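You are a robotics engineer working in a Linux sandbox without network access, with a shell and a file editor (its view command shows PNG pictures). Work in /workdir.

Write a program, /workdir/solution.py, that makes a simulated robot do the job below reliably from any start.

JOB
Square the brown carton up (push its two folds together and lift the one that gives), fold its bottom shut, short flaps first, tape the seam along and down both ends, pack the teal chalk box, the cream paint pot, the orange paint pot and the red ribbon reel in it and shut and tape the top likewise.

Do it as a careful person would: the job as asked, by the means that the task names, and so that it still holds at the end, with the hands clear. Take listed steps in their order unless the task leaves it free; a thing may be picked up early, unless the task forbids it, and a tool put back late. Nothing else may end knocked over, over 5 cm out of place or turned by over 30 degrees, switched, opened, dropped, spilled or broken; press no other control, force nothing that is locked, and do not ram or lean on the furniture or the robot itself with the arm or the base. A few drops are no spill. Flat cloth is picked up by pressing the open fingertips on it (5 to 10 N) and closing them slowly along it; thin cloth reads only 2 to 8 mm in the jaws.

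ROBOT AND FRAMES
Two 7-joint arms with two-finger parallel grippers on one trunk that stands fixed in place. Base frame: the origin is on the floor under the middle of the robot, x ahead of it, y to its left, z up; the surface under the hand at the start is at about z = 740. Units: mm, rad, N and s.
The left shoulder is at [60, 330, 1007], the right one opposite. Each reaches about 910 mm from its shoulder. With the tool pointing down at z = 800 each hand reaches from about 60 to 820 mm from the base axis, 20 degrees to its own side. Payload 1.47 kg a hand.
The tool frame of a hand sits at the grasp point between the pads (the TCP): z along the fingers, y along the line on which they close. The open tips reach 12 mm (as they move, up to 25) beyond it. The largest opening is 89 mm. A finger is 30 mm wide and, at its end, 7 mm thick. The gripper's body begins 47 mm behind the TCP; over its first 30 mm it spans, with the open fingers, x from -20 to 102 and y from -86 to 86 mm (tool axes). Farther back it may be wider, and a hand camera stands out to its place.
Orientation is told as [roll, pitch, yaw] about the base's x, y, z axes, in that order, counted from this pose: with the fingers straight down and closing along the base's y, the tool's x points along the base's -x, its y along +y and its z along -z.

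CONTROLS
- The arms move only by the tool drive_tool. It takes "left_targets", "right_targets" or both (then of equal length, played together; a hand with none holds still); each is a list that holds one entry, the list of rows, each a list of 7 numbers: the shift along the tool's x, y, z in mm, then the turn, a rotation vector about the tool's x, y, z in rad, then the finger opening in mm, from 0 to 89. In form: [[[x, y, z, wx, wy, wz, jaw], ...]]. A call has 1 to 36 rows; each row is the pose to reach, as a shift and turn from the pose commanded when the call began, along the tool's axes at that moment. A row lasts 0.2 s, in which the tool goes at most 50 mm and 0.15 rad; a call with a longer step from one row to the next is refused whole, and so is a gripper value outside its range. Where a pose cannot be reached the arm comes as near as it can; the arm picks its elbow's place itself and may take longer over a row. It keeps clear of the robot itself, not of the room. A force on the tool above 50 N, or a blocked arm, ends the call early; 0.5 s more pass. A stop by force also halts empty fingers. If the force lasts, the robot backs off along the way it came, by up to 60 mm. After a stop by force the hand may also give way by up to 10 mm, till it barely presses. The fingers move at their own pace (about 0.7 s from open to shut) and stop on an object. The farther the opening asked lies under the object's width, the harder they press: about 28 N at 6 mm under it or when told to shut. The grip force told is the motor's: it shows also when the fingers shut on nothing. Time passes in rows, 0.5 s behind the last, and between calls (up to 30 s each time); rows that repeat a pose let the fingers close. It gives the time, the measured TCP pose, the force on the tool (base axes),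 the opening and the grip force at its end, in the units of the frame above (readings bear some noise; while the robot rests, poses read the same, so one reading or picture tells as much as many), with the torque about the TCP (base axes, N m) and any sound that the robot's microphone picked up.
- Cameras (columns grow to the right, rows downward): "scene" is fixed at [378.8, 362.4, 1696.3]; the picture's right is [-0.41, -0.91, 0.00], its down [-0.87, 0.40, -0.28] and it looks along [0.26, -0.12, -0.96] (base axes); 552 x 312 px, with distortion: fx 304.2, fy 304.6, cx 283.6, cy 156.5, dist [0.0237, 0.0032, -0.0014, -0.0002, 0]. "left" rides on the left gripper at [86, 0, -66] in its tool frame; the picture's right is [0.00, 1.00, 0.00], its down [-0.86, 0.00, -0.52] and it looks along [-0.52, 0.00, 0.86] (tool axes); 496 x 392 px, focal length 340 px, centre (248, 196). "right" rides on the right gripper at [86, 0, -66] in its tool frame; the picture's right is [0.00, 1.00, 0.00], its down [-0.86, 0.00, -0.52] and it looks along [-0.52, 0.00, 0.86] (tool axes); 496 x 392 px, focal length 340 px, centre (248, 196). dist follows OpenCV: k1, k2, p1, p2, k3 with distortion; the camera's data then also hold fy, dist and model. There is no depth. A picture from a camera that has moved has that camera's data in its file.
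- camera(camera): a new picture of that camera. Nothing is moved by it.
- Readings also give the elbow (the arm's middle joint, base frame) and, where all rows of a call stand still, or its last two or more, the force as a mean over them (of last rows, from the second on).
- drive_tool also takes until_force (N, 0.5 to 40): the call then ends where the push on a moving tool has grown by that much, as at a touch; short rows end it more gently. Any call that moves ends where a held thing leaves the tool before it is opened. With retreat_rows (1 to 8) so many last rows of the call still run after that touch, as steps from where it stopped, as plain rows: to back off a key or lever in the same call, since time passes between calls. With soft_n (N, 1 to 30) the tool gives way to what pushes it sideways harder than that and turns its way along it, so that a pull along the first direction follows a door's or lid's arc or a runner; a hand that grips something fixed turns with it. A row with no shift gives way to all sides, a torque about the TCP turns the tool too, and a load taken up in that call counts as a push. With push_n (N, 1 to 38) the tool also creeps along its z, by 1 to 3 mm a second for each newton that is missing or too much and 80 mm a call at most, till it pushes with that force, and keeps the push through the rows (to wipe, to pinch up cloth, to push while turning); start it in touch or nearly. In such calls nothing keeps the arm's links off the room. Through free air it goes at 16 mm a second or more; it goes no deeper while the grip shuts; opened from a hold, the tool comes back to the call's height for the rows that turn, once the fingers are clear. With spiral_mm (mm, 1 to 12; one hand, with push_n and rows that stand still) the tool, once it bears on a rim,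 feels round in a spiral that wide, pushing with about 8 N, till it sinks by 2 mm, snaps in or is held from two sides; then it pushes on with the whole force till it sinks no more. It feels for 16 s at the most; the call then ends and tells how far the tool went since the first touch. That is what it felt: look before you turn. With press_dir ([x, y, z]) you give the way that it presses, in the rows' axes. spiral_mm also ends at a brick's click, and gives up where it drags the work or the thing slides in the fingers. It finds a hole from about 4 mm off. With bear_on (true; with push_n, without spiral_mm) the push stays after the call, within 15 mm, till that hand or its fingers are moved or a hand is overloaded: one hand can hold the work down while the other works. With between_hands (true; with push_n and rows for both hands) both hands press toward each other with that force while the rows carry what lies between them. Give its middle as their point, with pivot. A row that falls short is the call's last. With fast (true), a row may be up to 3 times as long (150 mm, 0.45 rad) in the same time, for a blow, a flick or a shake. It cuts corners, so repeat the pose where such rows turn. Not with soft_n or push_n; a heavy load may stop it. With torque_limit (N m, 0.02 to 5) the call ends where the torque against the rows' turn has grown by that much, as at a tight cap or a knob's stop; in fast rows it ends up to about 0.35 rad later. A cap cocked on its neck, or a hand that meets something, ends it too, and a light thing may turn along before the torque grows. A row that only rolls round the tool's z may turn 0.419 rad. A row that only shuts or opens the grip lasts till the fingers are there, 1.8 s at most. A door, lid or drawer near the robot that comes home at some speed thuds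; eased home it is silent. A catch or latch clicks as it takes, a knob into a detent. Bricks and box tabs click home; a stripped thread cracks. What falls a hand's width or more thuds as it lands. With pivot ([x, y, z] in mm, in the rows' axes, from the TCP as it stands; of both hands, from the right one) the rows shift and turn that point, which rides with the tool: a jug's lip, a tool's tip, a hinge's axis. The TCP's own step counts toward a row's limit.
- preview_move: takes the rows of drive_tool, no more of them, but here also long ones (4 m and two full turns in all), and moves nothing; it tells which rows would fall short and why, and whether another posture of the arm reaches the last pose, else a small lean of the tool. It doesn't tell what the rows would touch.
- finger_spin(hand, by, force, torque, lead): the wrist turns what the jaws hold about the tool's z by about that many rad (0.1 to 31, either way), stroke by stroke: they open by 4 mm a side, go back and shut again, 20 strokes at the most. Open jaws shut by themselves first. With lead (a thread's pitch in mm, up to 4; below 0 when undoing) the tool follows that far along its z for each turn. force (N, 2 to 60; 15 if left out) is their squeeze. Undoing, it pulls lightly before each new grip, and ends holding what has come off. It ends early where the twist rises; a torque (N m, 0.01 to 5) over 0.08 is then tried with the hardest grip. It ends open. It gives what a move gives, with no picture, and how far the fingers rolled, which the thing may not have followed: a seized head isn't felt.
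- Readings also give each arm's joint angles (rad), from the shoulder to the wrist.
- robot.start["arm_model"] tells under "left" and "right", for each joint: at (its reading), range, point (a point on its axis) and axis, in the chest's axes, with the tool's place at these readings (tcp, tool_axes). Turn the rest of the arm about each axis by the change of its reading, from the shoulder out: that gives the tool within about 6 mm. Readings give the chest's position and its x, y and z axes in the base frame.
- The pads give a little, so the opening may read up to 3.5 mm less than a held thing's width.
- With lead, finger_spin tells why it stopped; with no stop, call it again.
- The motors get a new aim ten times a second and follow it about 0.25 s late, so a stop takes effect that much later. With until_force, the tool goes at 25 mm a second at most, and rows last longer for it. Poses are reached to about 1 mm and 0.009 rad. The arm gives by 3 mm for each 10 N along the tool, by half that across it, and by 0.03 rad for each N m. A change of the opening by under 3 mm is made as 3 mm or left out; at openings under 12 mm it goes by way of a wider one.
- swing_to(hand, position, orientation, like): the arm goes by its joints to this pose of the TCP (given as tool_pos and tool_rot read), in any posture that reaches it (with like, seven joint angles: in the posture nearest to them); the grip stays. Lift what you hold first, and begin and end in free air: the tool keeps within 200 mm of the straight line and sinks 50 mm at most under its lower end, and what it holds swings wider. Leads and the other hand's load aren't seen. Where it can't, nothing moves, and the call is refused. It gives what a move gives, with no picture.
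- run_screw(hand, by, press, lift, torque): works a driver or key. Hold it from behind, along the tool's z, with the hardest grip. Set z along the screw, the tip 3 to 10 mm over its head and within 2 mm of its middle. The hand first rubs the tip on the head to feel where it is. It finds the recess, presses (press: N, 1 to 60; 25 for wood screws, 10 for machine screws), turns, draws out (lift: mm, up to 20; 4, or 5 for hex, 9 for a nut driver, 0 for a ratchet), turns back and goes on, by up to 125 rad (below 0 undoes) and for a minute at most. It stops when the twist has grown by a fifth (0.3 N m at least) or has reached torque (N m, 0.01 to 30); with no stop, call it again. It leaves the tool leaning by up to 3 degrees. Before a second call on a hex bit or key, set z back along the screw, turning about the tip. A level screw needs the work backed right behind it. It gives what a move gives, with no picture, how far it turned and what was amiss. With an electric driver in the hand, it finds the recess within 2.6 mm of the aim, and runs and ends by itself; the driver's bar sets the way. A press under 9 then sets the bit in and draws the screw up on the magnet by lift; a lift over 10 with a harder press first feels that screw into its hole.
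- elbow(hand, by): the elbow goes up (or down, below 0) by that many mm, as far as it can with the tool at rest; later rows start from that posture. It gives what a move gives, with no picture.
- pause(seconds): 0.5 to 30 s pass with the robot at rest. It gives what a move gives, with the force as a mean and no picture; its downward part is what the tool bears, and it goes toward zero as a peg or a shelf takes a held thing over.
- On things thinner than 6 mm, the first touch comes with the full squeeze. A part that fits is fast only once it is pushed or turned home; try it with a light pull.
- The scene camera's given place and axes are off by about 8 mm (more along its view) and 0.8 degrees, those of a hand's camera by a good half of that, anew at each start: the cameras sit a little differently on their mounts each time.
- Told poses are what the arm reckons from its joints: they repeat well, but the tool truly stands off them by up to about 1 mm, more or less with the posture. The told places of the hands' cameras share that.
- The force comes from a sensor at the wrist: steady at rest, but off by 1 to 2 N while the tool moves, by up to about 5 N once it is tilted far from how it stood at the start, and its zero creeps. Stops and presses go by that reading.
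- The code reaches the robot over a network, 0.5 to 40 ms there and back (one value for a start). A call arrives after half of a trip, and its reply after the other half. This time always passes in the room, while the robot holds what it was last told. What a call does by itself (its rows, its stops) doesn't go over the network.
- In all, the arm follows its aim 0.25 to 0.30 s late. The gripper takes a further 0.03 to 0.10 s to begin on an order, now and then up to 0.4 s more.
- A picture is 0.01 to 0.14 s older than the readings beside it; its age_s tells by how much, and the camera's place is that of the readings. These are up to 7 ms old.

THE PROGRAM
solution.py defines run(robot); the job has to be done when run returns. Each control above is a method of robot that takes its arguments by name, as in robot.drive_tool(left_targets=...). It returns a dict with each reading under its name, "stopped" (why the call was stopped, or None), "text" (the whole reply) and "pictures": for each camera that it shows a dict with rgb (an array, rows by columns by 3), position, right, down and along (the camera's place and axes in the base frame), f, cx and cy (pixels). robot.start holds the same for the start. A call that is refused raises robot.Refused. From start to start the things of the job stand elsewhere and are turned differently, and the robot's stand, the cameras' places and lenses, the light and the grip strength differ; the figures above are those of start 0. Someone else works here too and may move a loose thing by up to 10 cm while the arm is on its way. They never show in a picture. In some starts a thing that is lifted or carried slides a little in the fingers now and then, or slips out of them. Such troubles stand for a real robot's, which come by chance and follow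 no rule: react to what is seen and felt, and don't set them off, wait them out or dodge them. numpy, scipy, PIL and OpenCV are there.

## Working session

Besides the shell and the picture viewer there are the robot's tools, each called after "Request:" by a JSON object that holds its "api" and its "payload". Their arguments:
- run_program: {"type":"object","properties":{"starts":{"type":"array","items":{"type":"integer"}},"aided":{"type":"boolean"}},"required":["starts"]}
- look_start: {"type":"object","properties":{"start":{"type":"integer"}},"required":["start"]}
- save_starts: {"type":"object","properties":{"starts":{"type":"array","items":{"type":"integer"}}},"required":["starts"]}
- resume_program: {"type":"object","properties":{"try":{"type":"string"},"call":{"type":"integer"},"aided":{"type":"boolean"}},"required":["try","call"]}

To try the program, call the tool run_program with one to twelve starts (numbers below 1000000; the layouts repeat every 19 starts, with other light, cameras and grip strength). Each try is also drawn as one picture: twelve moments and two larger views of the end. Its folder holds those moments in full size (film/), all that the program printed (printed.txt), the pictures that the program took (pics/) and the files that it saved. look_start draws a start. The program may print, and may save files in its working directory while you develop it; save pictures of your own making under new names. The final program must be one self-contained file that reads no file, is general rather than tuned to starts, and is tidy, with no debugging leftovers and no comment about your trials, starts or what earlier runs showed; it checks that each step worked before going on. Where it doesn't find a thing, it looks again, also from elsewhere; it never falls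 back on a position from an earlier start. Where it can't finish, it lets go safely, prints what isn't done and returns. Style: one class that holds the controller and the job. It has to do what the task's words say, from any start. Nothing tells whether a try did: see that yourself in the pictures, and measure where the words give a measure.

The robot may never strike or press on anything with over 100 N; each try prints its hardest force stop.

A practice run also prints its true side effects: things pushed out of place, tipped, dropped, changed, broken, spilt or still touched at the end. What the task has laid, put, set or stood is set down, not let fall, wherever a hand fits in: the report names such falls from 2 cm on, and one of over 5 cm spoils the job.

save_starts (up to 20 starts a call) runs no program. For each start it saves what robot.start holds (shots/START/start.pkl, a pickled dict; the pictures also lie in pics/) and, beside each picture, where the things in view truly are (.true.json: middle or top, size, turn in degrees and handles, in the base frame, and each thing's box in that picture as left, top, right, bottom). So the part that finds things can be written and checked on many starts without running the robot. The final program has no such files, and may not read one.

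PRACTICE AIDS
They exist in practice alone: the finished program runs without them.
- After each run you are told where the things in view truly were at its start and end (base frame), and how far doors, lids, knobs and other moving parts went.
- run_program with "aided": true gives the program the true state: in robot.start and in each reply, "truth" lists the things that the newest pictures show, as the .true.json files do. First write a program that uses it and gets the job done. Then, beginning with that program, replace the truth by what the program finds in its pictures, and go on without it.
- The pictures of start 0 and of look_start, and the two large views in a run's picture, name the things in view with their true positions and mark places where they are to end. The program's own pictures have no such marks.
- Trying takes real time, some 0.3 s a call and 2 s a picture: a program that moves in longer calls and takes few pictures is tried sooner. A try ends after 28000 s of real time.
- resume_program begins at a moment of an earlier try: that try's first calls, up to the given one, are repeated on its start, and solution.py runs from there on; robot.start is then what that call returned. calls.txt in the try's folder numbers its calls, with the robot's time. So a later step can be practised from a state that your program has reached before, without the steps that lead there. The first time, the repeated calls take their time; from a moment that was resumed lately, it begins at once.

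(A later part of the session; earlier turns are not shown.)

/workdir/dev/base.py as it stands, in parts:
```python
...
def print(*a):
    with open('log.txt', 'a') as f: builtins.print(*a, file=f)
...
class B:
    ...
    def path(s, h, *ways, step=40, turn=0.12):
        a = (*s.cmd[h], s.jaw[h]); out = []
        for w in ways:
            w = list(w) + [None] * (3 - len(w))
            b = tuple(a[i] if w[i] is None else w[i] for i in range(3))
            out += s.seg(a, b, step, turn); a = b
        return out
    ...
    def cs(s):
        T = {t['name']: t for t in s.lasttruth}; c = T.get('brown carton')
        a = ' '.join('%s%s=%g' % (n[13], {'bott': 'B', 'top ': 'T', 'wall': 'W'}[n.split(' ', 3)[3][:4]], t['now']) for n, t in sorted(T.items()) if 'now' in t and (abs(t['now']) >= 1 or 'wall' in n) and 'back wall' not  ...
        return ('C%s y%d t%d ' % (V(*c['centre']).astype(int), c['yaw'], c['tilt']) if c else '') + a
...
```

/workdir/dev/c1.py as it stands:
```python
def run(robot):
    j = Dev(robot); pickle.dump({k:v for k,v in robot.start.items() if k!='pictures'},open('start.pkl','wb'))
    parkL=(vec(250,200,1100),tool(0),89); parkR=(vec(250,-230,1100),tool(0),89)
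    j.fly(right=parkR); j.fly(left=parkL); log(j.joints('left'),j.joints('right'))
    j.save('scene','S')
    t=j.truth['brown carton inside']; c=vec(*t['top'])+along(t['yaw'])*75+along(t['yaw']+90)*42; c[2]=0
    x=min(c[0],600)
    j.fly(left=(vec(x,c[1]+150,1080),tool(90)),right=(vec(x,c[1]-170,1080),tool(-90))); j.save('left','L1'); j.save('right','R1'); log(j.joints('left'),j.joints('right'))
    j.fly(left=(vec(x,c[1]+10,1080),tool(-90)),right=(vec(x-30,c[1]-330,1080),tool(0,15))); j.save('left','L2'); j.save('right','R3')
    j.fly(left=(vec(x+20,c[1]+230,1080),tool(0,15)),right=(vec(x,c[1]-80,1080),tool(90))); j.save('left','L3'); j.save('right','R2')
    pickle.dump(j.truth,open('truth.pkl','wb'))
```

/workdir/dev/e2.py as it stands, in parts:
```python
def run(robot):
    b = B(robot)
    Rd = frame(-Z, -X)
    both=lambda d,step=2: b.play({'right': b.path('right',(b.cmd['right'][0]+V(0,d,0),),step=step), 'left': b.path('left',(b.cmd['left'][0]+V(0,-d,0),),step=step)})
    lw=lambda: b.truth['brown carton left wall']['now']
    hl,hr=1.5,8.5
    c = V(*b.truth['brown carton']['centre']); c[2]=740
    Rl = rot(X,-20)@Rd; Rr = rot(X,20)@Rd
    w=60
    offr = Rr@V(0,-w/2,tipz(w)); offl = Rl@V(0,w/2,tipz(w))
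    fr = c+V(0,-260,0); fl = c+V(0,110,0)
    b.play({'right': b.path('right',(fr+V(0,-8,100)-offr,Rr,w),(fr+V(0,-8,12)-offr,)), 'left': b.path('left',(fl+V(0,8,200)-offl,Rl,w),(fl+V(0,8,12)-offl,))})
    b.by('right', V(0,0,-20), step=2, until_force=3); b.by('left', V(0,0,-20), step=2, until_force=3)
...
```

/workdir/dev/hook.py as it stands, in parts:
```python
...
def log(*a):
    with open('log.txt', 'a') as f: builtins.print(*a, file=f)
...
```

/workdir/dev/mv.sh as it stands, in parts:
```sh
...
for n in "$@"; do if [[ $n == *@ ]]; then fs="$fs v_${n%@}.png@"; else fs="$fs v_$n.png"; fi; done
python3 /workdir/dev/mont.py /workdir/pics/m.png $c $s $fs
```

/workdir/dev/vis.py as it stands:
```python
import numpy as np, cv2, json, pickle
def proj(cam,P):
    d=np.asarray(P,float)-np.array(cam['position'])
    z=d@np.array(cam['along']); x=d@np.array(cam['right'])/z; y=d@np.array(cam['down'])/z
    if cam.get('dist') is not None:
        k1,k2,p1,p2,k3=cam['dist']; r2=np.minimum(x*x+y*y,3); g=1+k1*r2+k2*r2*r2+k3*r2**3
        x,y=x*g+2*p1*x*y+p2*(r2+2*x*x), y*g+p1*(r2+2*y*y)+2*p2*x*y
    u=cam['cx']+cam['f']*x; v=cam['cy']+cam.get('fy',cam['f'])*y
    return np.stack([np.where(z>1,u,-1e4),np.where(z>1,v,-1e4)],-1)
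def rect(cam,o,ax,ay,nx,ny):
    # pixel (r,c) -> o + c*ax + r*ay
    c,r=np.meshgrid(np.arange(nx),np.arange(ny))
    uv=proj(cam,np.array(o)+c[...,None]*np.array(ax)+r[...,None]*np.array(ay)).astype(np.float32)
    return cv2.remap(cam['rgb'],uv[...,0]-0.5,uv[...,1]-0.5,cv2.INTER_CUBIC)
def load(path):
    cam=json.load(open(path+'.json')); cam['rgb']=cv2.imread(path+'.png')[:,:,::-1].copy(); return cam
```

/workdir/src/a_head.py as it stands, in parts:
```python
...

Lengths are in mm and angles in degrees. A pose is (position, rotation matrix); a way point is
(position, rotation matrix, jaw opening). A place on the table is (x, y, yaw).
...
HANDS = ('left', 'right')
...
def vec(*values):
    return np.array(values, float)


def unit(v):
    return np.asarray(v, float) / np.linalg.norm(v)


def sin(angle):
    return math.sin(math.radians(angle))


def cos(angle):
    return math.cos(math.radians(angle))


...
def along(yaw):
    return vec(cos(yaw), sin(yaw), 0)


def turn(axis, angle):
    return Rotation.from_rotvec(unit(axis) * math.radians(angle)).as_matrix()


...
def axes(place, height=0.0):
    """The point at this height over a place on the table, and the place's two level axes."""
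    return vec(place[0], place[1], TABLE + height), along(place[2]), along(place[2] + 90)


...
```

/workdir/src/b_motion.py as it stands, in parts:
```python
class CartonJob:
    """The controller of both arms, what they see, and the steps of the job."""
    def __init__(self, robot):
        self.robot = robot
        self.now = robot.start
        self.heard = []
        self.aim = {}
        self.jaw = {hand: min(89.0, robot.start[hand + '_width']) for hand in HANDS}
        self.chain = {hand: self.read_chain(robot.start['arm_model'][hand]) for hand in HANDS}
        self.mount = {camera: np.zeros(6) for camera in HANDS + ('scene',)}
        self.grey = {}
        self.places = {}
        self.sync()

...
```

View /workdir/pics/m.png

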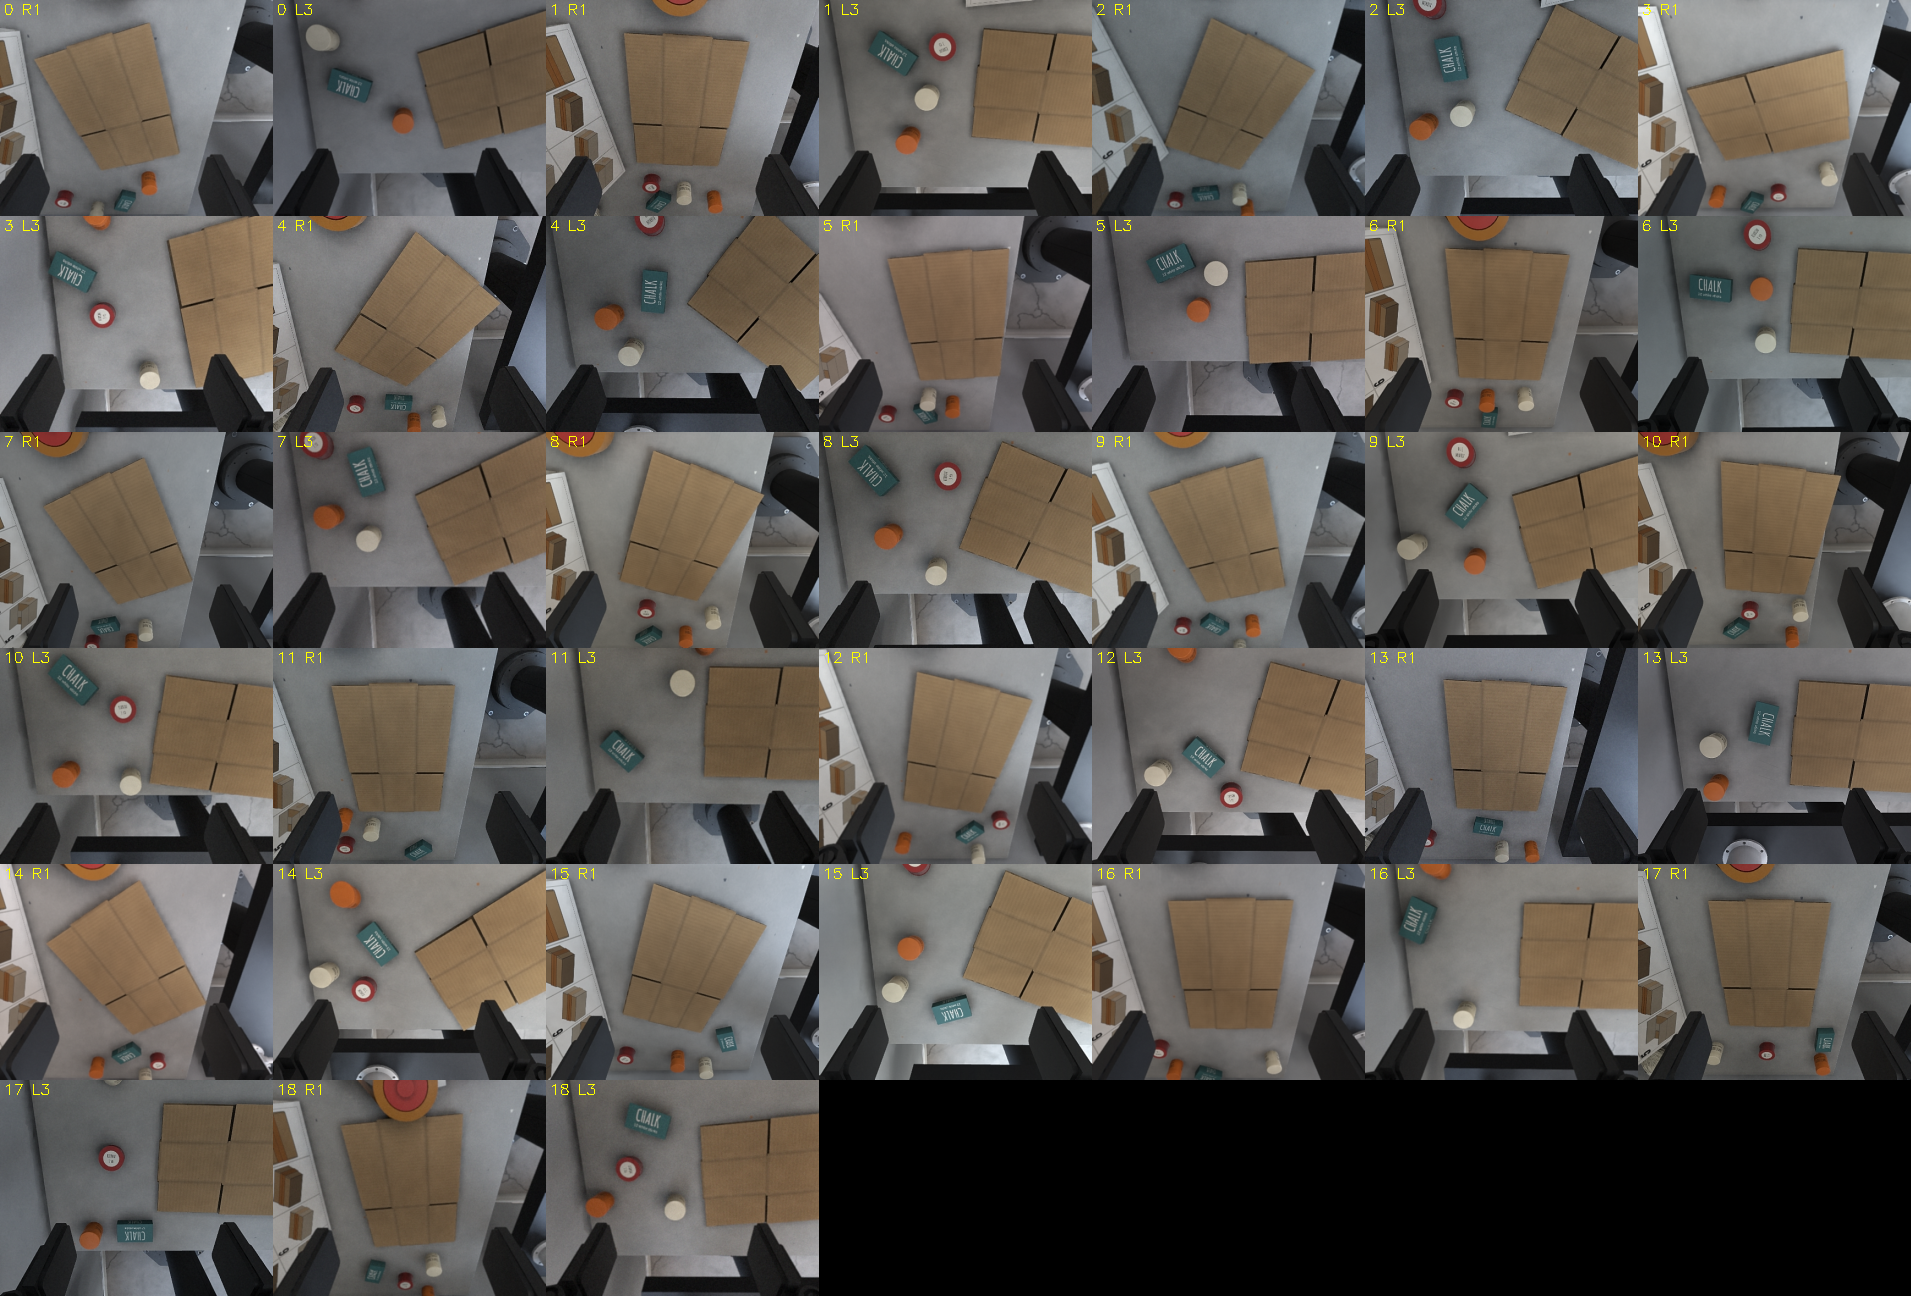

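```bash
cd /workdir; cat > dev/col.py <<'E'
import sys,pickle; sys.path.insert(0,'dev')
from vis import *
np.set_printoptions(precision=2,suppress=True,linewidth=200)
def al(y): return np.array([np.cos(np.radians(y)),np.sin(np.radians(y)),0])
S={}
for i in range(19):
    T=pickle.load(open(f'sv/{i}/truth.pkl','rb'))
    t=T['brown carton inside']; c=np.array(t['top'])+al(t['yaw'])*75+al(t['yaw']+90)*42; c[2]=750
    g=T['red tape gun']; G=lambda x,y,z: np.array(g['centre'])+al(g['yaw'])*x+al(g['yaw']+90)*y+[0,0,z]
    P={'card':c+al(t['yaw'])*60,'roll':G(35+46,7,25),'hub':G(35+20,7,27),'handle':G(-90,-17,10)}
    for n,o in (('teal chalk box',al(T['teal chalk box']['yaw'])*38+[0,0,12]),('cream paint pot',[0,0,27]),('orange paint pot',[0,0,27]),('red ribbon reel',[22,0,15])): P[n]=np.array(T[n]['centre'])+o
    gr=[]
    for v in ('L1','L2','L3','R1','R2','R3'):
        p=pickle.load(open(f'sv/{i}/v_{v}.pkl','rb'))[0]
        L=np.log(cv2.GaussianBlur(p['rgb'].astype(np.float32),(0,0),1)+4)
        F=np.dstack([L[...,0]-L[...,2],L[...,1]-(L[...,0]+L[...,2])/2,L.mean(2)])
        m=(np.abs(F[...,0])<.25)&(np.abs(F[...,1])<.12)&(F[...,2]>4.2); g0=np.median(F[m],0); gr.append(g0)
        for n,q in P.items():
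            u,w=proj(p,q)
            if 10<u<486 and 10<w<260 and (v[0]=='L' and n not in('roll','hub','handle') and v=='L3' or v=='R3' and n in('roll','hub','handle') or n=='card' and v in('L1','R1')): S.setdefault(n,[]).append(F[int(w),int(u)]-g0)
    if i<8: print(i,*[g for g in gr])
for n,a in S.items(): a=np.array(a); print(n,len(a),'min',a.min(0),'med',np.median(a,0),'max',a.max(0), 'hue',np.percentile(np.degrees(np.arctan2(a[:,1],a[:,0])),[0,50,100]))
E
python3 dev/col.py
```

```text
0 [-0.06 -0.01  4.77] [-0.06 -0.01  4.54] [-0.06 -0.01  4.63] [-0.04 -0.    4.85] [-0.04 -0.    4.98] [-0.04 -0.01  5.03]
1 [0.03 0.   4.94] [0.04 0.   4.75] [0.05 0.01 4.73] [ 0.  -0.   4.8] [ 0.   -0.    4.77] [ 0.01 -0.    4.91]
2 [-0.08  0.    4.96] [-0.09  0.    4.79] [-0.09  0.    4.79] [-0.09  0.01  4.75] [-0.09  0.01  4.8 ] [-0.1   0.01  4.93]
3 [-0.   -0.    4.98] [ 0.   -0.    4.99] [-0.01 -0.01  4.93] [-0.01  0.01  5.05] [-0.01  0.    5.03] [-0.02  0.    4.95]
4 [-0.04 -0.    4.78] [-0.02  0.    4.6 ] [-0.03 -0.    4.59] [-0.   -0.01  4.8 ] [-0.   -0.01  4.87] [-0.02 -0.01  5.  ]
5 [-0.   -0.02  4.85] [-0.   -0.02  4.64] [-0.01 -0.02  4.69] [ 0.03 -0.02  4.78] [ 0.03 -0.02  4.98] [ 0.01 -0.03  4.97]
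6 [-0.05  0.02  4.83] [-0.05  0.02  4.82] [-0.06  0.02  4.68] [0.05 0.   4.71] [0.04 0.   4.91] [0.03 0.   4.93]
7 [ 0.01 -0.01  4.85] [ 0.01 -0.01  4.62] [ 0.01 -0.01  4.72] [-0.02  0.    4.73] [-0.04  0.    4.96] [-0.04  0.    4.97]
card 56 min [ 0.42  0.03 -0.38] med [ 0.47  0.04 -0.18] max [0.49 0.05 0.04] hue [3.85 5.56 6.85]
teal chalk box 17 min [-0.51  0.19 -0.68] med [-0.48  0.22 -0.46] max [-0.43  0.24 -0.3 ] hue [154.18 155.81 157.28]
cream paint pot 16 min [0.11 0.03 0.18] med [0.13 0.03 0.39] max [0.16 0.04 0.53] hue [11.57 13.46 15.34]
orange paint pot 12 min [ 1.03 -0.04 -0.48] med [ 1.2   0.01 -0.28] max [ 1.37  0.07 -0.17] hue [-1.99  0.26  2.92]
roll 10 min [ 0.97  0.1  -0.76] med [ 1.11  0.15 -0.53] max [ 1.16  0.18 -0.42] hue [5.01 7.88 9.1 ]
hub 13 min [ 0.88 -0.47 -0.75] med [ 1.   -0.44 -0.71] max [ 1.05 -0.42 -0.45] hue [-25.73 -24.24 -23.16]
handle 19 min [ 0.53 -0.46 -0.64] med [ 0.75 -0.37 -0.41] max [ 1.01 -0.32 -0.21] hue [-32.25 -25.9  -23.18]
red ribbon reel 8 min [ 0.14 -0.47 -0.71] med [ 0.66 -0.34 -0.54] max [ 0.94 -0.04  0.24] hue [-28.37 -26.72 -16.47]
```

```bash
cd /workdir; cat > dev/t1.py <<'E'
import sys,pickle; sys.path.insert(0,'dev')
from vis import *
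rows=[]
for i in range(19):
    ims=[]
    for v in ('L3','L2','R1'):
        p=pickle.load(open(f'sv/{i}/v_{v}.pkl','rb'))[0]
        im=rect(p,(900,680,740),(0,-3,0),(-3,0,0),104,250); im=np.clip(im.astype(float)*1.5,0,255).astype(np.uint8); ims.append(im)
    im=np.hstack(ims); cv2.putText(im,str(i),(3,14),0,.5,(255,255,0),1); rows.append(im)
rows+= [rows[0]*0]*5
cv2.imwrite('pics/m.png',np.vstack([np.hstack(rows[k:k+6]) for k in (0,6,12,18)])[:,:,::-1])
E
python3 dev/t1.py
```

```text
(no output)
```

View /workdir/pics/m.png

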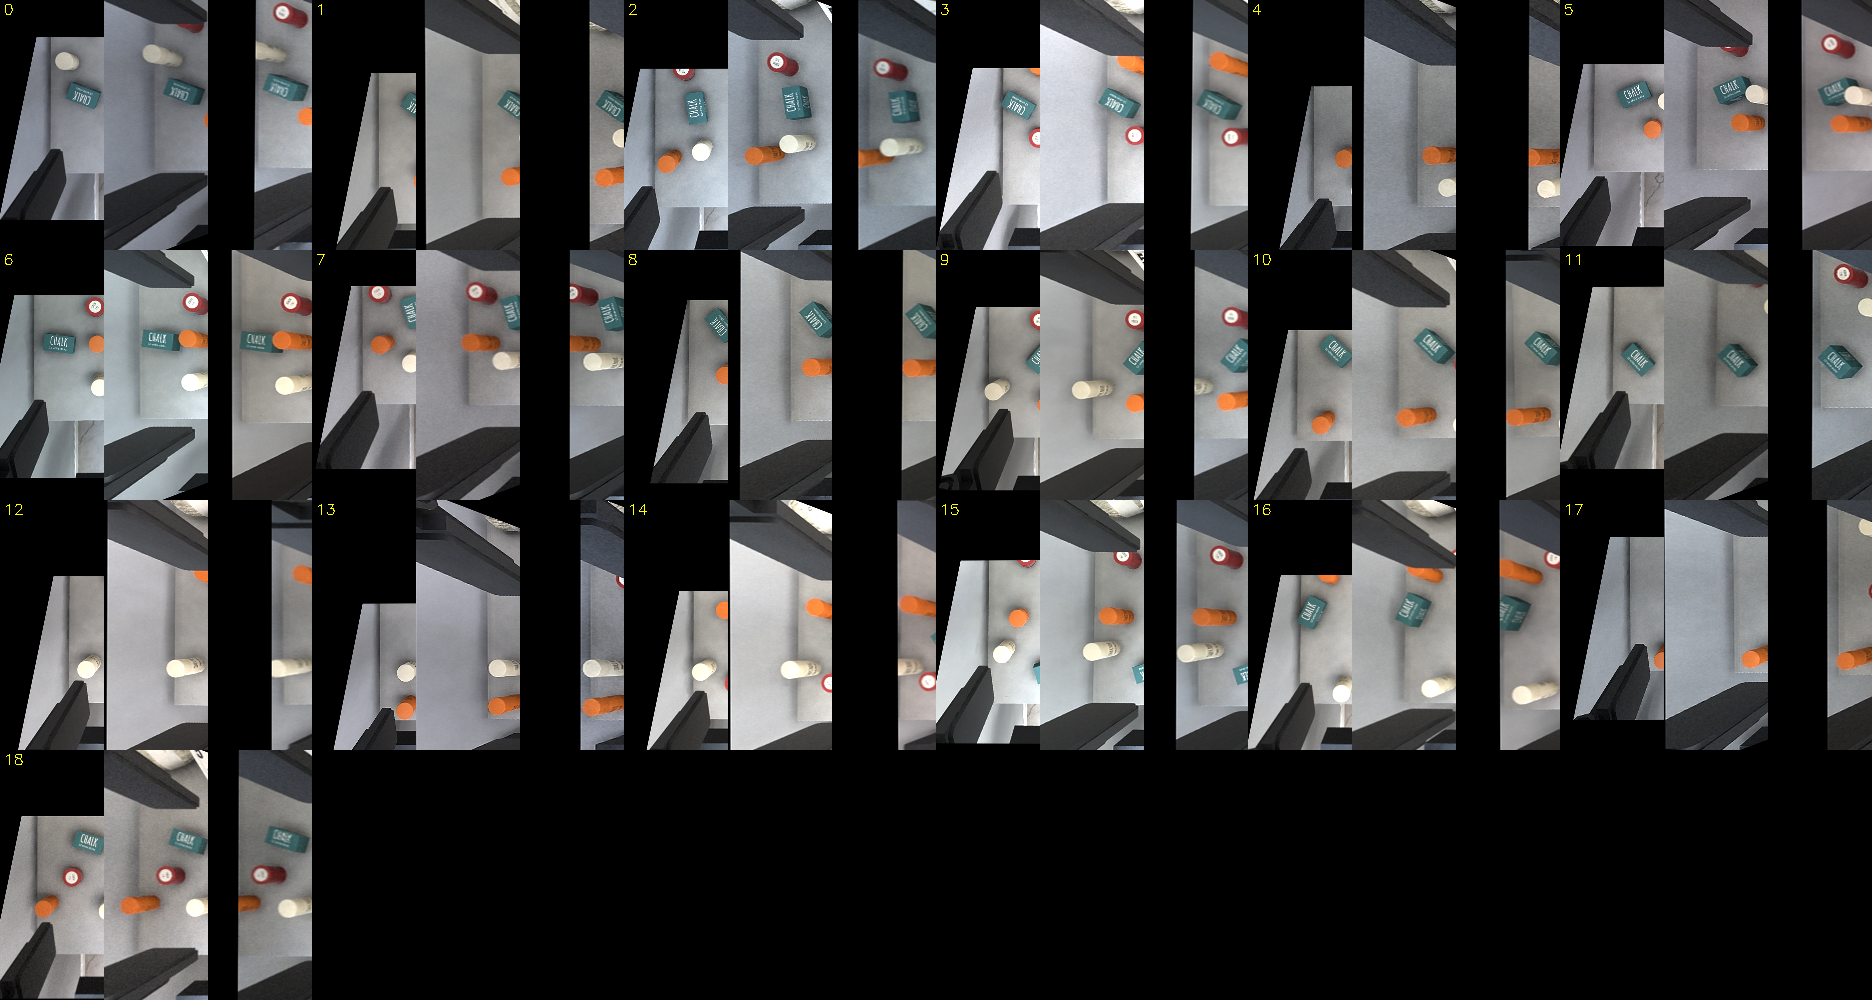

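```bash
cd /workdir; cat > src/a_shapes.py <<'E'
# Shapes: each is a list of convex bodies (corner points, colour).

LENGTH, WIDTH, HEIGHT, CARD = 220.0, 150.0, 96.0, 3.5
FLAP = 75.0
GOODS = {'teal chalk box': ('teal', 88.0, 50.0, 24.0), 'cream paint pot': ('cream', 47.0, 47.0, 54.0),
         'orange paint pot': ('orange', 47.0, 47.0, 54.0), 'red ribbon reel': ('red', 54.0, 54.0, 31.0)}
COLOURS = {'card': (0.46, 0.04), 'orange': (1.05, 0.07), 'red': (0.72, -0.35), 'teal': (-0.42, 0.19),
           'cream': (0.13, 0.03)}
CORNERS = np.array(list(itertools.product((0, 1), repeat=3)), float)


def brick(corner, *edges):
    return corner + CORNERS @ np.array(edges)


def drum(x, y, radius, low, high):
    return np.array([(x + radius * cos(a), y + radius * sin(a), z) for a in range(0, 360, 15) for z in (low, high)])


def placed(bodies, origin, rotation):
    return [(points @ rotation.T + origin, colour) for points, colour in bodies]


def tube(corner=90.0, upper=(0, 0), lower=(0, 0)):
    """The carton about its middle: x along the long walls, z along the tube.

    corner is the angle between its walls; upper and lower tell how far the (short, long) flaps are folded.
    """
    slant = along(corner) * WIDTH
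    ring = np.array([0 * X, X * LENGTH, X * LENGTH + slant, slant]) - (X * LENGTH + slant) / 2
    bodies = []
    for i, start in enumerate(ring):
        side = ring[(i + 1) % 4] - start
        forth = unit(side)
        out = vec(forth[1], -forth[0], 0)
        bodies.append(brick(start - Z * HEIGHT / 2, side, out * CARD, Z * HEIGHT))
        for up, folds in ((Z, upper), (-Z, lower)):
            fold = folds[1 - i % 2]
            hinge = start + forth * 3 + up * (HEIGHT / 2 - CARD * (i % 2))
            bodies.append(brick(hinge, side - forth * 6, (out * cos(fold) + up * sin(fold)) * CARD,
                                (up * cos(fold) - out * sin(fold)) * FLAP))
    return [(body, 'card') for body in bodies]


def lying_tube(values):
    """The carton on a long wall, at (x, y, yaw, corner angle); the flat blank is one such."""
    middle, u, v = axes(values, CARD + sin(values[3]) * WIDTH / 2)
    return placed(tube(values[3]), middle, np.column_stack([u, Z, -v]))


def flat_blank(values):
    return lying_tube((*values, 2.0))
E
cat > src/c_eyes.py <<'E'
    # Seeing

    def view(self, hand):
        """A new picture of a hand's camera, as warmth, greenness and lightness against the table's grey."""
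        picture = self.robot.camera(camera=hand)['pictures'][hand]
        return self.develop(hand, picture)

    def develop(self, hand, picture):
        red, green, blue = np.log(cv2.GaussianBlur(picture['rgb'].astype(np.float32), (0, 0), 0.8) + 6).transpose(2, 0, 1)
        tint = np.dstack([red - blue, green - (red + blue) / 2, (red + green + blue) / 3])
        if hand not in self.grey:
            plain = (np.abs(tint[..., 0]) < 0.22) & (np.abs(tint[..., 1]) < 0.1)
            plain &= tint[..., 2] > np.percentile(tint[..., 2], 60) - 0.4
            self.grey[hand] = np.median(tint[plain], axis=0)
        basis = np.column_stack([picture[name] for name in ('right', 'down', 'along')])
        return dict(hand=hand, tint=tint - self.grey[hand], position=vec(*picture['position']), basis=basis,
                    f=picture['f'], centre=vec(picture['cx'], picture['cy']) - 0.5)

    def project(self, view, points):
        """Pixels (column, row) of points, with the camera's mount as it has been measured."""
        mount = self.mount[view['hand']]
        local = (points - view['position']) @ view['basis'] - mount[:3]
        local = local + np.cross(local, np.radians(mount[3:]))
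        return local[..., :2] / np.maximum(local[..., 2:], 5) * view['f'] + view['centre']

    @staticmethod
    def likeness(view, colour):
        """How much each pixel has of a colour, from 0 to 1."""
        if colour not in view:
            hue = vec(*COLOURS[colour])
            strength = np.linalg.norm(hue)
            share = view['tint'][..., :2] @ hue / strength ** 2
            astray = np.abs(view['tint'][..., :2] @ vec(-hue[1], hue[0])) / strength
            like = np.minimum(share, 2.2 - astray / (0.03 + 0.1 * strength * np.maximum(share, 1)))
            if colour in ('card', 'cream'):
                like = np.minimum(like, (1.9 - share) * 3 if colour == 'card' else 3 - share)
            view[colour] = np.clip(like * (view['tint'][..., 2] > -1.5), 0, 1).astype(np.float32)
        return view[colour]

    @staticmethod
    def sample(image, pixels, outside=np.nan):
        flat = np.clip(pixels, -9, 9999).reshape(-1, 2).astype(np.float32)
        flat = np.resize(flat, (len(flat) // 1000 + 1, 1000, 2))
        values = cv2.remap(image, flat, None, cv2.INTER_LINEAR, borderValue=float(outside))
        return values.ravel()[:pixels.size // 2].reshape(pixels.shape[:-1])

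    def outline(self, view, bodies):
        """Points on a shape's outline in a picture: (two corners, the part between them, the normal, colour)."""
        marks, first = [], 0
        cover = {colour: np.zeros(view['tint'].shape[:2], np.float32) for _, colour in bodies}
        for points, colour in bodies:
            pixels = np.clip(self.project(view, points), -3000, 3000)
            hull = cv2.convexHull(pixels.astype(np.float32), returnPoints=False)[:, 0]
            cv2.fillConvexPoly(cover[colour], np.round(pixels[hull] * 16).astype(np.int32), 1, shift=4)
            for a, b in zip(hull, np.roll(hull, -1)):
                side = pixels[b] - pixels[a]
                count = round(np.linalg.norm(side) / 5)
                normal = vec(side[1], -side[0]) / (np.linalg.norm(side) + 1e-9)
                for part in (np.arange(count) + 0.5) / max(count, 1):
                    marks.append((first + a, first + b, part, *normal, *(pixels[a] + side * part),
                                  list(cover).index(colour)))
            first += len(points)
        marks = np.array(marks).reshape(-1, 8)
        for index, colour in enumerate(cover):
            mine = marks[marks[:, 7] == index]
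            inner, outer, beyond = (self.sample(cover[colour], mine[:, 5:7] + mine[:, 3:5] * out) for out in (-3, 2, 5))
            yield colour, mine[(inner > 0.9) & (outer < 0.1) & (beyond < 0.1)]

    def edges(self, view, bodies, reach):
        """Where the picture has each colour's edge near the outline, and how many points could be tried."""
        steps = np.arange(-reach - 3, reach + 3.1, 0.5)
        found, tried = [], 0
        for colour, marks in self.outline(view, bodies):
            pixels = marks[:, None, 5:7] + marks[:, None, 3:5] * steps[:, None]
            like = np.nan_to_num(self.sample(self.likeness(view, colour), pixels), nan=0.5)
            total = np.cumsum(like, axis=1) - like / 2
            drop = (2 * total[:, 6:-6] - total[:, :-12] - total[:, 12:]) / 6
            best = np.argmax(drop - 0.15 * np.abs(steps[6:-6]) / reach, axis=1)
            rows = np.arange(len(marks))
            inner, outer = like[rows, best], like[rows, best + 12]
            middle = ((total[rows, best + 12] - total[rows, best]) / 12 - outer) / np.maximum(inner - outer, 0.1)
            offset = steps[best] + 6 * np.clip(middle, 0.2, 0.8)
            light = self.sample(view['tint'][..., 2].copy(), marks[:, 5:7] + marks[:, 3:5] * (offset[:, None] + 4))
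            clear = light > -1.0
            marks[:, 5:7] += marks[:, 3:5] * offset[:, None]
            found.append(marks[clear & (drop[rows, best] > 0.4)])
            tried += clear.sum()
        return np.vstack(found), tried

    def fit(self, shape, guess, spread, views, reaches=(12, 6, 3, 3), calibrate=False):
        """The shape's values that lay its outline on the pictures' edges, and the share of it that matches."""
        count = len(guess)
        guess, spread = vec(*guess), vec(*spread)
        if calibrate:
            guess, spread = np.r_[guess, np.zeros(12)], np.r_[spread, np.tile([3, 3, 3, 0.3, 0.3, 0.3], 2)]

        def misfit(values):
            if calibrate:
                self.mount = dict(zip(HANDS, values[count:].reshape(2, 6)))
            corners = np.vstack([points for points, _ in shape(values[:count])])
            errors = []
            for view, (marks, _) in zip(views, seen):
                a, b = corners[marks[:, 0].astype(int)], corners[marks[:, 1].astype(int)]
                pixels = self.project(view, a + (b - a) * marks[:, 2:3])
                errors.append(((pixels - marks[:, 5:7]) * marks[:, 3:5]).sum(axis=1))
            return np.concatenate(errors)

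        def robust(values):
            errors = misfit(values) / (reach / 4)
            return np.r_[errors / (1 + errors ** 2) ** 0.4, (values - guess) / spread]

        values = np.r_[guess[:count], *self.mount.values()][:len(guess)]
        for reach in reaches:
            seen = [self.edges(view, shape(values[:count]), reach) for view in views]
            values = least_squares(robust, values, x_scale=spread, max_nfev=12, ftol=1e-4).x
        matching = (np.abs(misfit(values)) < 1.5).sum()
        return values[:count], matching / max(20, sum(tried for _, tried in seen))

    def search(self, shape, guess, views, span, turns, step=10):
        """The place within a span and these turns where the shape best covers its colours."""
        origin = vec(guess[0], guess[1], 0)
        grid = np.arange(-span, span + 1, step)
        shifts = np.array([(x, y, 0) for x in grid for y in grid])
        best = (-1, None)
        for angle in turns:
            scores = []
            for colour in {colour for _, colour in shape(guess)}:
                points = np.vstack([(body + (body.mean(axis=0) - body) * 0.12)[::max(1, len(body) // 16 * 2 - 1)]
                                    for body, own in shape((*guess[:2], guess[2] + angle, *guess[3:])) if own == colour])
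                for view in views:
                    if 'soft ' + colour not in view:
                        like = np.where(view['tint'][..., 2] < -1.0, np.maximum(0.5, self.likeness(view, colour)),
                                        self.likeness(view, colour))
                        view['soft ' + colour] = cv2.GaussianBlur(like, (0, 0), 2.5)
                    pixels = self.project(view, shifts[:, None] + points)
                    scores.append(self.sample(view['soft ' + colour], pixels, 0.5).mean(axis=1))
            score = np.mean(scores, axis=0)
            if score.max() > best[0]:
                best = (score.max(), (*(origin + shifts[score.argmax()])[:2], guess[2] + angle, *guess[3:]))
        return vec(*best[1])


E
python3 - <<'E'
import re
s=open('/workdir/src/b_motion.py').read()
s=s.replace("self.mount = {camera: np.zeros(6) for camera in HANDS + ('scene',)}","self.mount = {hand: np.zeros(6) for hand in HANDS}")
open('/workdir/src/b_motion.py','w').write(s)
E
tail -c 200 src/a_head.py | cat -A | tail -4; tail -c 100 src/b_motion.py | cat -A | tail -4
cat > dev/off.py <<'E'
# offline harness
import sys,pickle,time,types,glob
sys.path.insert(0,'/workdir/dev')
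import numpy as np
np.set_printoptions(precision=1,suppress=True,linewidth=200)
src=''.join(open(f).read()+'\n\n' for f in sorted(glob.glob('/workdir/src/*.py')))
exec(compile(src,'all','exec'),globals())
open('/tmp/all.py','w').write(src)
def job(i):
    r=types.SimpleNamespace(start=pickle.load(open(f'/workdir/sv/{i}/start.pkl','rb'))); j=CartonJob(r)
    j.V={}
    for n in ('L1','R1','L2','R2','L3','R3'):
        p=pickle.load(open(f'/workdir/sv/{i}/v_{n}.pkl','rb'))[0]; j.V[n]=j.develop('left' if n[0]=='L' else 'right',p); j.V[n]['rgb']=p['rgb']
    j.T=pickle.load(open(f'/workdir/sv/{i}/truth.pkl','rb')); return j
def true_blank(T):
    loc={'front bottom flap':(0,-86),'front top flap':(0,86),'back bottom flap':(150,-86),'back top flap':(150,86),'back wall':(150,0),'left wall':(-35,0),'left bottom flap':(-35,-82),'left top flap':(-35,82)}
    P=[(loc[k],T['brown carton '+k]['centre'][:2]) for k in loc if 'brown carton '+k in T]
    a=np.array([complex(*p[0]) for p in P])-75; b=np.array([complex(*p[1]) for p in P])
    r=np.vdot(a-a.mean(),b-b.mean()); r/=abs(r); c=b.mean()-r*a.mean(); return vec(c.real,c.imag,np.degrees(np.angle(r)))
def draw(j,view,bodies,sc=2,reach=3):
    im=cv2.resize(view['rgb'][:,:,::-1],None,fx=sc,fy=sc,interpolation=cv2.INTER_CUBIC)
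    for c,m in j.outline(view,bodies):
        for p in m[:,5:7]: cv2.circle(im,tuple(np.round((p+.5)*sc-.5).astype(int).tolist()),1,(255,0,0),-1)
    for p in j.edges(view,bodies,reach)[0][:,5:7]: im[min(int((p[1]+.5)*sc),im.shape[0]-1),min(int((p[0]+.5)*sc),im.shape[1]-1)]=(0,255,0)
    return im
def mont(ims,cols):
    h=max(i.shape[0] for i in ims); w=max(i.shape[1] for i in ims); M=np.zeros((h*((len(ims)+cols-1)//cols),w*cols,3),np.uint8)
    for k,i in enumerate(ims): M[k//cols*h:k//cols*h+i.shape[0],k%cols*w:k%cols*w+i.shape[1]]=i if i.ndim==3 else i[...,None]
    cv2.imwrite('/workdir/pics/m.png',M)
E
cat > dev/t2.py <<'E'
from off import *
for i in range(19):
    j=job(i); t0=time.time(); V=j.V; tb=true_blank(j.T)
    g=j.search(flat_blank,(520,50,-90),[V['L1'],V['R1']],220,range(-90,90,8),20); t1=time.time()
    a,q=j.fit(flat_blank,g,(50,50,20),[V['L1'],V['R1']],(20,12,6))
    b,q2=j.fit(flat_blank,a,(50,50,20),list(V.values()),(8,5,3,3),calibrate=True)
    print(i,g-tb,a-tb,'%.2f'%q,np.round(b-tb,2).tolist(),'%.2f'%q2,j.mount['left'],j.mount['right'],'%.1f %.1f'%(t1-t0,time.time()-t1))
    if i==0: mont([draw(j,V[n],flat_blank(b)) for n in ('L1','R2')],2)
E
cd dev; python3 t2.py
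```

```text
    if np.linalg.norm(axis) < 1e-9:$
        return np.eye(3)$
    return turn(axis, math.degrees(math.acos(np.clip(-direction[2], -1, 1))))$
$
   return self.play({hand: self.flight(hand, goal, height, pace) for hand, goal in goals.items()})$
$
0 [10.4  5.5 -3. ] [ 8.9 -2.5 -0.7] 0.49 [-1.26, -1.42, 0.12] 0.97 [ 2.1 -4.7 -4.  -0.2  0.3 -0.1] [ 2.6 -6.6  7.9 -0.6  1.  -0.3] 0.1 0.4
1 [ 6.9 -4.9  2.6] [-1.9 -0.5  0.3] 0.48 [-0.88, -0.71, 0.03] 0.97 [ 3.2 -2.8  6.2 -0.1 -0.4  0.1] [ 2.5 -6.1 11.3 -0.5 -0.   0.7] 0.1 0.4
2 [ -2.5 -13.2  -1.4] [-2.6 -3.9 -0.1] 0.69 [1.88, -0.2, 0.01] 0.99 [ 6.4 -5.8  5.2  0.   0.   0. ] [-1.1  1.   1.1 -0.2 -0.4 -0.5] 0.1 0.4
3 [-5.5  9.3  1.7] [ 0.2  1.9 -0.2] 0.57 [1.37, 0.98, -0.09] 0.97 [ 2.   4.3 -3.5  0.5  0.   0. ] [ 4.2 -5.  -4.9  0.1 -0.6  0.2] 0.1 0.4
4 [-10.8   8.2   3.1] [-4.2 -2.7  0.3] 0.60 [0.32, 1.42, 0.19] 0.87 [ 2.2 -2.2  7.9 -0.3 -0.3 -0.3] [-3.2 -5.8  6.8 -1.  -0.1  0.3] 0.1 0.4
5 [  2.1 -14.9   1.4] [ 3.1 -6.2  0.3] 0.54 [2.51, -0.8, -0.04] 0.99 [ 4.4 -5.6 -3.4 -0.1 -0.1 -0.3] [-0.4 -2.9 -0.8 -0.6  0.2  0.2] 0.1 0.4
6 [4.4 0.2 1.2] [-2.  -4.  -0.1] 0.58 [1.04, 0.4, 0.12] 0.96 [ 0.2 -2.3 -9.2 -0.3  0.5  0. ] [-3.4  1.9  8.  -0.2  0.2  0.1] 0.1 0.4
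7 [12.1 14.8 -2.7] [-1.9  5.4 -0.2] 0.69 [0.81, -0.21, 0.21] 0.98 [ 0.8  1.1  3.9 -0.4  0.   0.1] [-9.2 -5.8 -9.   0.2  0.5 -0.4] 0.1 0.5
8 [-1.4  3.8  2.6] [ 1.5 -5.4  0.4] 0.54 [-0.94, -0.13, 0.4] 0.94 [ 2.4 -3.2  2.6  0.2  0.4 -0.3] [ 0.6  1.   3.5 -0.2  0.3 -0.2] 0.1 0.4
9 [ 1.8 -4.5 -2.6] [ 2.   1.3 -0.4] 0.72 [0.1, -0.54, 0.08] 0.96 [-1.7  0.5 -3.8 -0.2 -0.2  0. ] [-2.3 -4.5  1.  -0.2  0.3 -0.2] 0.1 0.4
10 [-9.5 -3.1 -2.9] [ 3.9 -5.9  0.9] 0.43 [1.14, -0.73, 0.07] 0.96 [ 4.  -6.6  2.8  0.  -0.1 -0.1] [ 2.2  2.2 -3.4 -0.6  0.3  0.4] 0.1 0.4
11 [ 5. -5. -2.] [ 3.2 -0.1 -0.9] 0.56 [-0.75, -0.32, 0.2] 0.96 [-4.3 -0.8 -0.5 -0.3 -0.  -0.9] [-2.8 -0.8  4.4 -0.4 -0.2 -0. ] 0.1 0.4
12 [-2.1 -2.   3.3] [ 2.  -5.2 -0.2] 0.55 [1.17, -0.23, 0.25] 0.98 [-3.1 -0.3  1.3 -0.6 -0.  -0.6] [-6.2  3.8 -6.5 -0.4  0.3  0.1] 0.1 0.4
13 [  1.3 -11.3   1.1] [ 0.3 -3.8  0.7] 0.30 [0.2, -1.63, 0.42] 0.98 [ 0.2  0.2 -5.5 -0.4  0.5 -0.4] [-5.1  1.3  3.2 -0.3  0.8 -0.3] 0.1 0.4
14 [ 3.7  3.  -2.2] [ 5.5 -2.8 -0.2] 0.59 [2.1, 0.22, 0.02] 0.96 [ 3.4  3.5 -5.1  0.  -0.5 -0. ] [ 0.2  2.4  2.4 -0.1  0.3 -0.2] 0.1 0.4
15 [-11.5   7.5   1.8] [-0.7  0.9 -0.4] 0.64 [-1.13, -1.71, 0.37] 0.96 [-0.3  1.4 -0.2 -0.3 -0.1 -0.9] [-6.1 -5.3  4.9 -0.8  0.5 -0.1] 0.1 0.4
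16 [-5. -5. -2.] [-1.5 -5.  -0.1] 0.64 [0.13, -1.1, 0.12] 0.99 [ 2.3 -4.8 -8.  -0.5 -0.1 -0.8] [-2.  -1.1 10.1 -0.2 -0.4  0.2] 0.1 0.4
17 [ 0.1  8.  -0.6] [ 3.4 -1.7  0.3] 0.66 [0.29, -1.26, 0.22] 0.96 [-3.1 -1.4 -3.8 -0.4 -0.1  0.1] [-6.5 -3.7  0.6 -0.5 -0.1  0.1] 0.1 0.4
18 [ 5.5 -1.1  0.9] [ 1.6 -5.6  0.4] 0.46 [0.37, 1.09, 0.06] 0.93 [  3.   -3.6 -11.8  -0.2  -0.7   0. ] [-1.5 -3.5  2.5 -0.1  0.1  0.3] 0.1 0.4
```

View /workdir/pics/m.png

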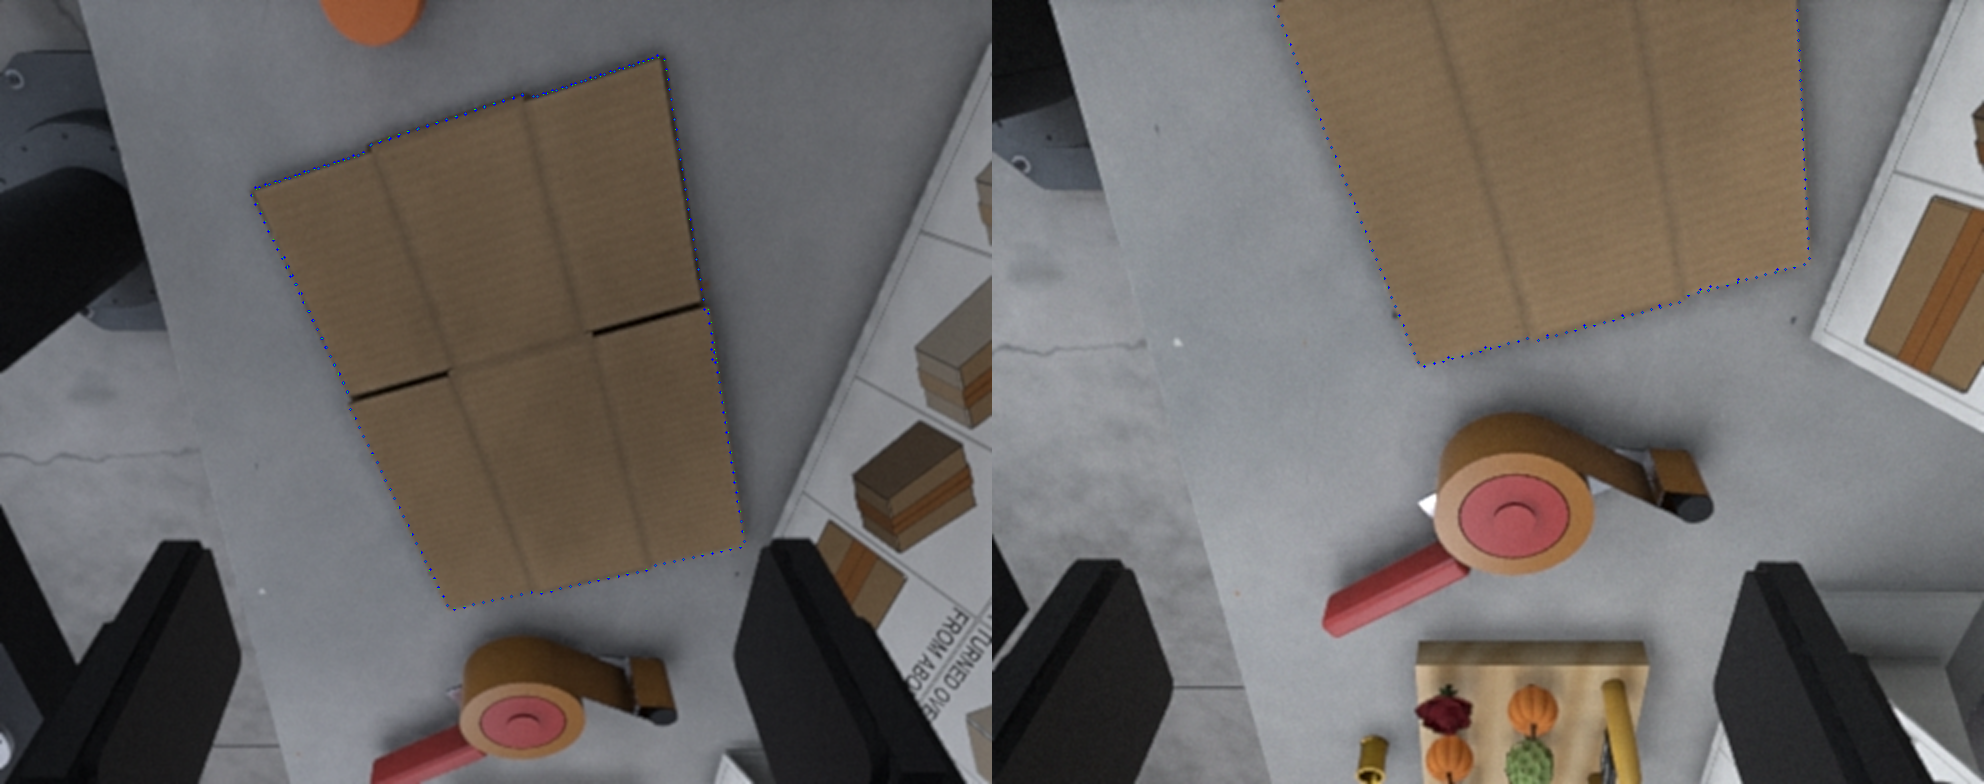

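```bash
cd /workdir; sed -i 's/np.tile(\[3, 3, 3, 0.3, 0.3, 0.3\], 2)/np.tile([5, 5, 5, 0.4, 0.4, 0.4], 2)/' src/c_eyes.py; cat >> src/a_shapes.py <<'E'


def good(name):
    """The shape of one of the goods, as a function of its place."""
    colour, length, width, height = GOODS[name]
    if length > width:
        body = brick(vec(-length / 2, -width / 2, 0), X * length, Y * width, Z * height)
    else:
        body = drum(0, 0, width / 2 - 0.5, 0, height)
    return lambda place: placed([(body, colour)], axes(place)[0], turn(Z, place[2]))
E
cat >> dev/off.py <<'E'
def cal(i):
    import os
    j=job(i); V=j.V; f=f'/workdir/sv/{i}/cal.pkl'
    if os.path.exists(f): j.mount,j.blank=pickle.load(open(f,'rb')); return j
    a,q=j.fit(flat_blank,true_blank(j.T),(50,50,20),[V['L1'],V['R1']],(20,12,6))
    j.blank,q2=j.fit(flat_blank,a,(50,50,20),list(V.values()),(8,5,3,3),calibrate=True)
    pickle.dump((j.mount,j.blank),open(f,'wb')); return j
E
cat > dev/t3.py <<'E'
from off import *
ims=[]
for i in range(19):
    j=cal(i); V=j.V; out=[np.round(j.blank-true_blank(j.T),1)[:2].tolist()]
    for n in GOODS:
        t=j.T[n]; tp=vec(*t['centre'][:2],t['yaw'])
        a,q=j.fit(good(n),tp+[3,-3,4],(50,50,20),[V['L3'],V['L2']],(8,5,3,3)); d=np.round(a-tp,1).tolist()
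        out.append('%s %.2f'%(d if n[0]=='t' else d[:2],q))
    print(i,*out)
    if i in (0,3,4,7):
        ims+=[V['L3']['rgb'][:,:,::-1]]+[(j.likeness(V['L3'],'cream')*255).astype(np.uint8)]+[(np.dstack([j.likeness(V['R3'],c) for c in ('card','orange','red')])*255).astype(np.uint8)]
mont([cv2.resize(i,None,fx=.62,fy=.62,interpolation=cv2.INTER_AREA) for i in ims],6)
E
cd dev; python3 t3.py
```

```text
0 [-1.3, -1.4] [-3.2, -1.0, 0.8] 0.80 [-2.6, -1.5] 0.95 [-2.5, -1.4] 1.00 [-2.2, -0.1] 0.45
1 [-0.9, -0.7] [-1.4, -1.1, 1.1] 0.80 [-0.5, -0.7] 0.98 [-0.3, -0.4] 1.00 [-1.6, -0.5] 0.87
2 [1.9, -0.2] [2.4, -1.2, 0.3] 0.91 [1.9, -1.3] 0.98 [1.4, -0.8] 0.91 [1.1, -1.4] 0.65
3 [1.4, 1.0] [1.6, 1.2, 0.9] 0.94 [1.8, 0.5] 1.00 [1.5, 0.8] 0.83 [1.4, 1.0] 0.75
4 [0.4, 1.4] [-0.8, 1.7, 0.1] 0.95 [-0.7, 0.9] 1.00 [-1.1, 2.1] 1.00 [0.1, 2.6] 0.72
5 [2.5, -0.8] [2.4, -0.3, -0.7] 0.87 [1.9, -1.6] 0.80 [2.3, -0.3] 0.98 [2.3, -0.3] 0.45
6 [1.0, 0.4] [0.3, 0.7, 1.0] 0.90 [1.1, 0.7] 1.00 [0.7, 1.4] 1.00 [-0.1, 1.8] 0.89
7 [0.8, -0.3] [-1.4, -0.2, 0.4] 0.84 [0.9, -0.7] 0.84 [-0.8, -0.7] 0.85 [0.2, 2.1] 0.55
8 [-0.9, -0.1] [-3.0, 1.4, 0.1] 0.67 [-1.6, -0.6] 0.98 [-2.3, -0.0] 1.00 [-1.9, 1.1] 0.89
9 [0.1, -0.5] [-0.4, -0.1, 0.4] 0.90 [-0.9, -0.6] 0.97 [-1.0, 0.1] 1.00 [-1.1, 0.2] 0.77
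10 [1.2, -0.7] [0.6, -0.4, 1.4] 0.85 [1.4, -1.2] 1.00 [0.6, -0.1] 1.00 [1.6, -0.2] 0.87
11 [-0.8, -0.3] [0.2, -1.8, 0.7] 0.67 [-2.3, 1.0] 0.53 [-1.8, 0.3] 0.95 [-1.6, -3.8] 0.05
12 [1.2, -0.2] [1.2, -1.0, 1.0] 0.83 [0.5, -1.5] 0.98 [-0.1, 0.2] 0.80 [0.4, -0.8] 0.79
13 [0.2, -1.6] [-1.6, -1.7, 0.6] 0.96 [-1.8, -1.8] 1.00 [-2.1, -2.0] 1.00 [-2.1, -0.9] 0.26
14 [2.1, 0.2] [1.0, 0.5, -0.4] 0.85 [1.9, -1.1] 0.95 [1.7, -0.1] 0.97 [2.2, 0.8] 0.67
15 [-1.1, -1.7] [-1.5, -2.0, 0.8] 0.89 [-2.2, -3.4] 0.97 [-2.1, -1.7] 0.98 [-3.3, -1.3] 0.57
16 [0.1, -1.1] [-1.5, -1.1, -0.1] 0.62 [0.5, -1.5] 0.98 [-1.4, -1.3] 0.62 [0.3, 0.8] 0.60
17 [0.3, -1.2] [0.8, -1.3, 0.9] 0.71 [-1.0, -0.2] 0.79 [-1.6, -1.7] 0.97 [-0.7, -0.3] 0.89
18 [0.4, 1.1] [0.1, 0.4, -0.1] 0.93 [1.4, 0.9] 1.00 [0.7, 1.2] 1.00 [0.4, 1.7] 0.72
```

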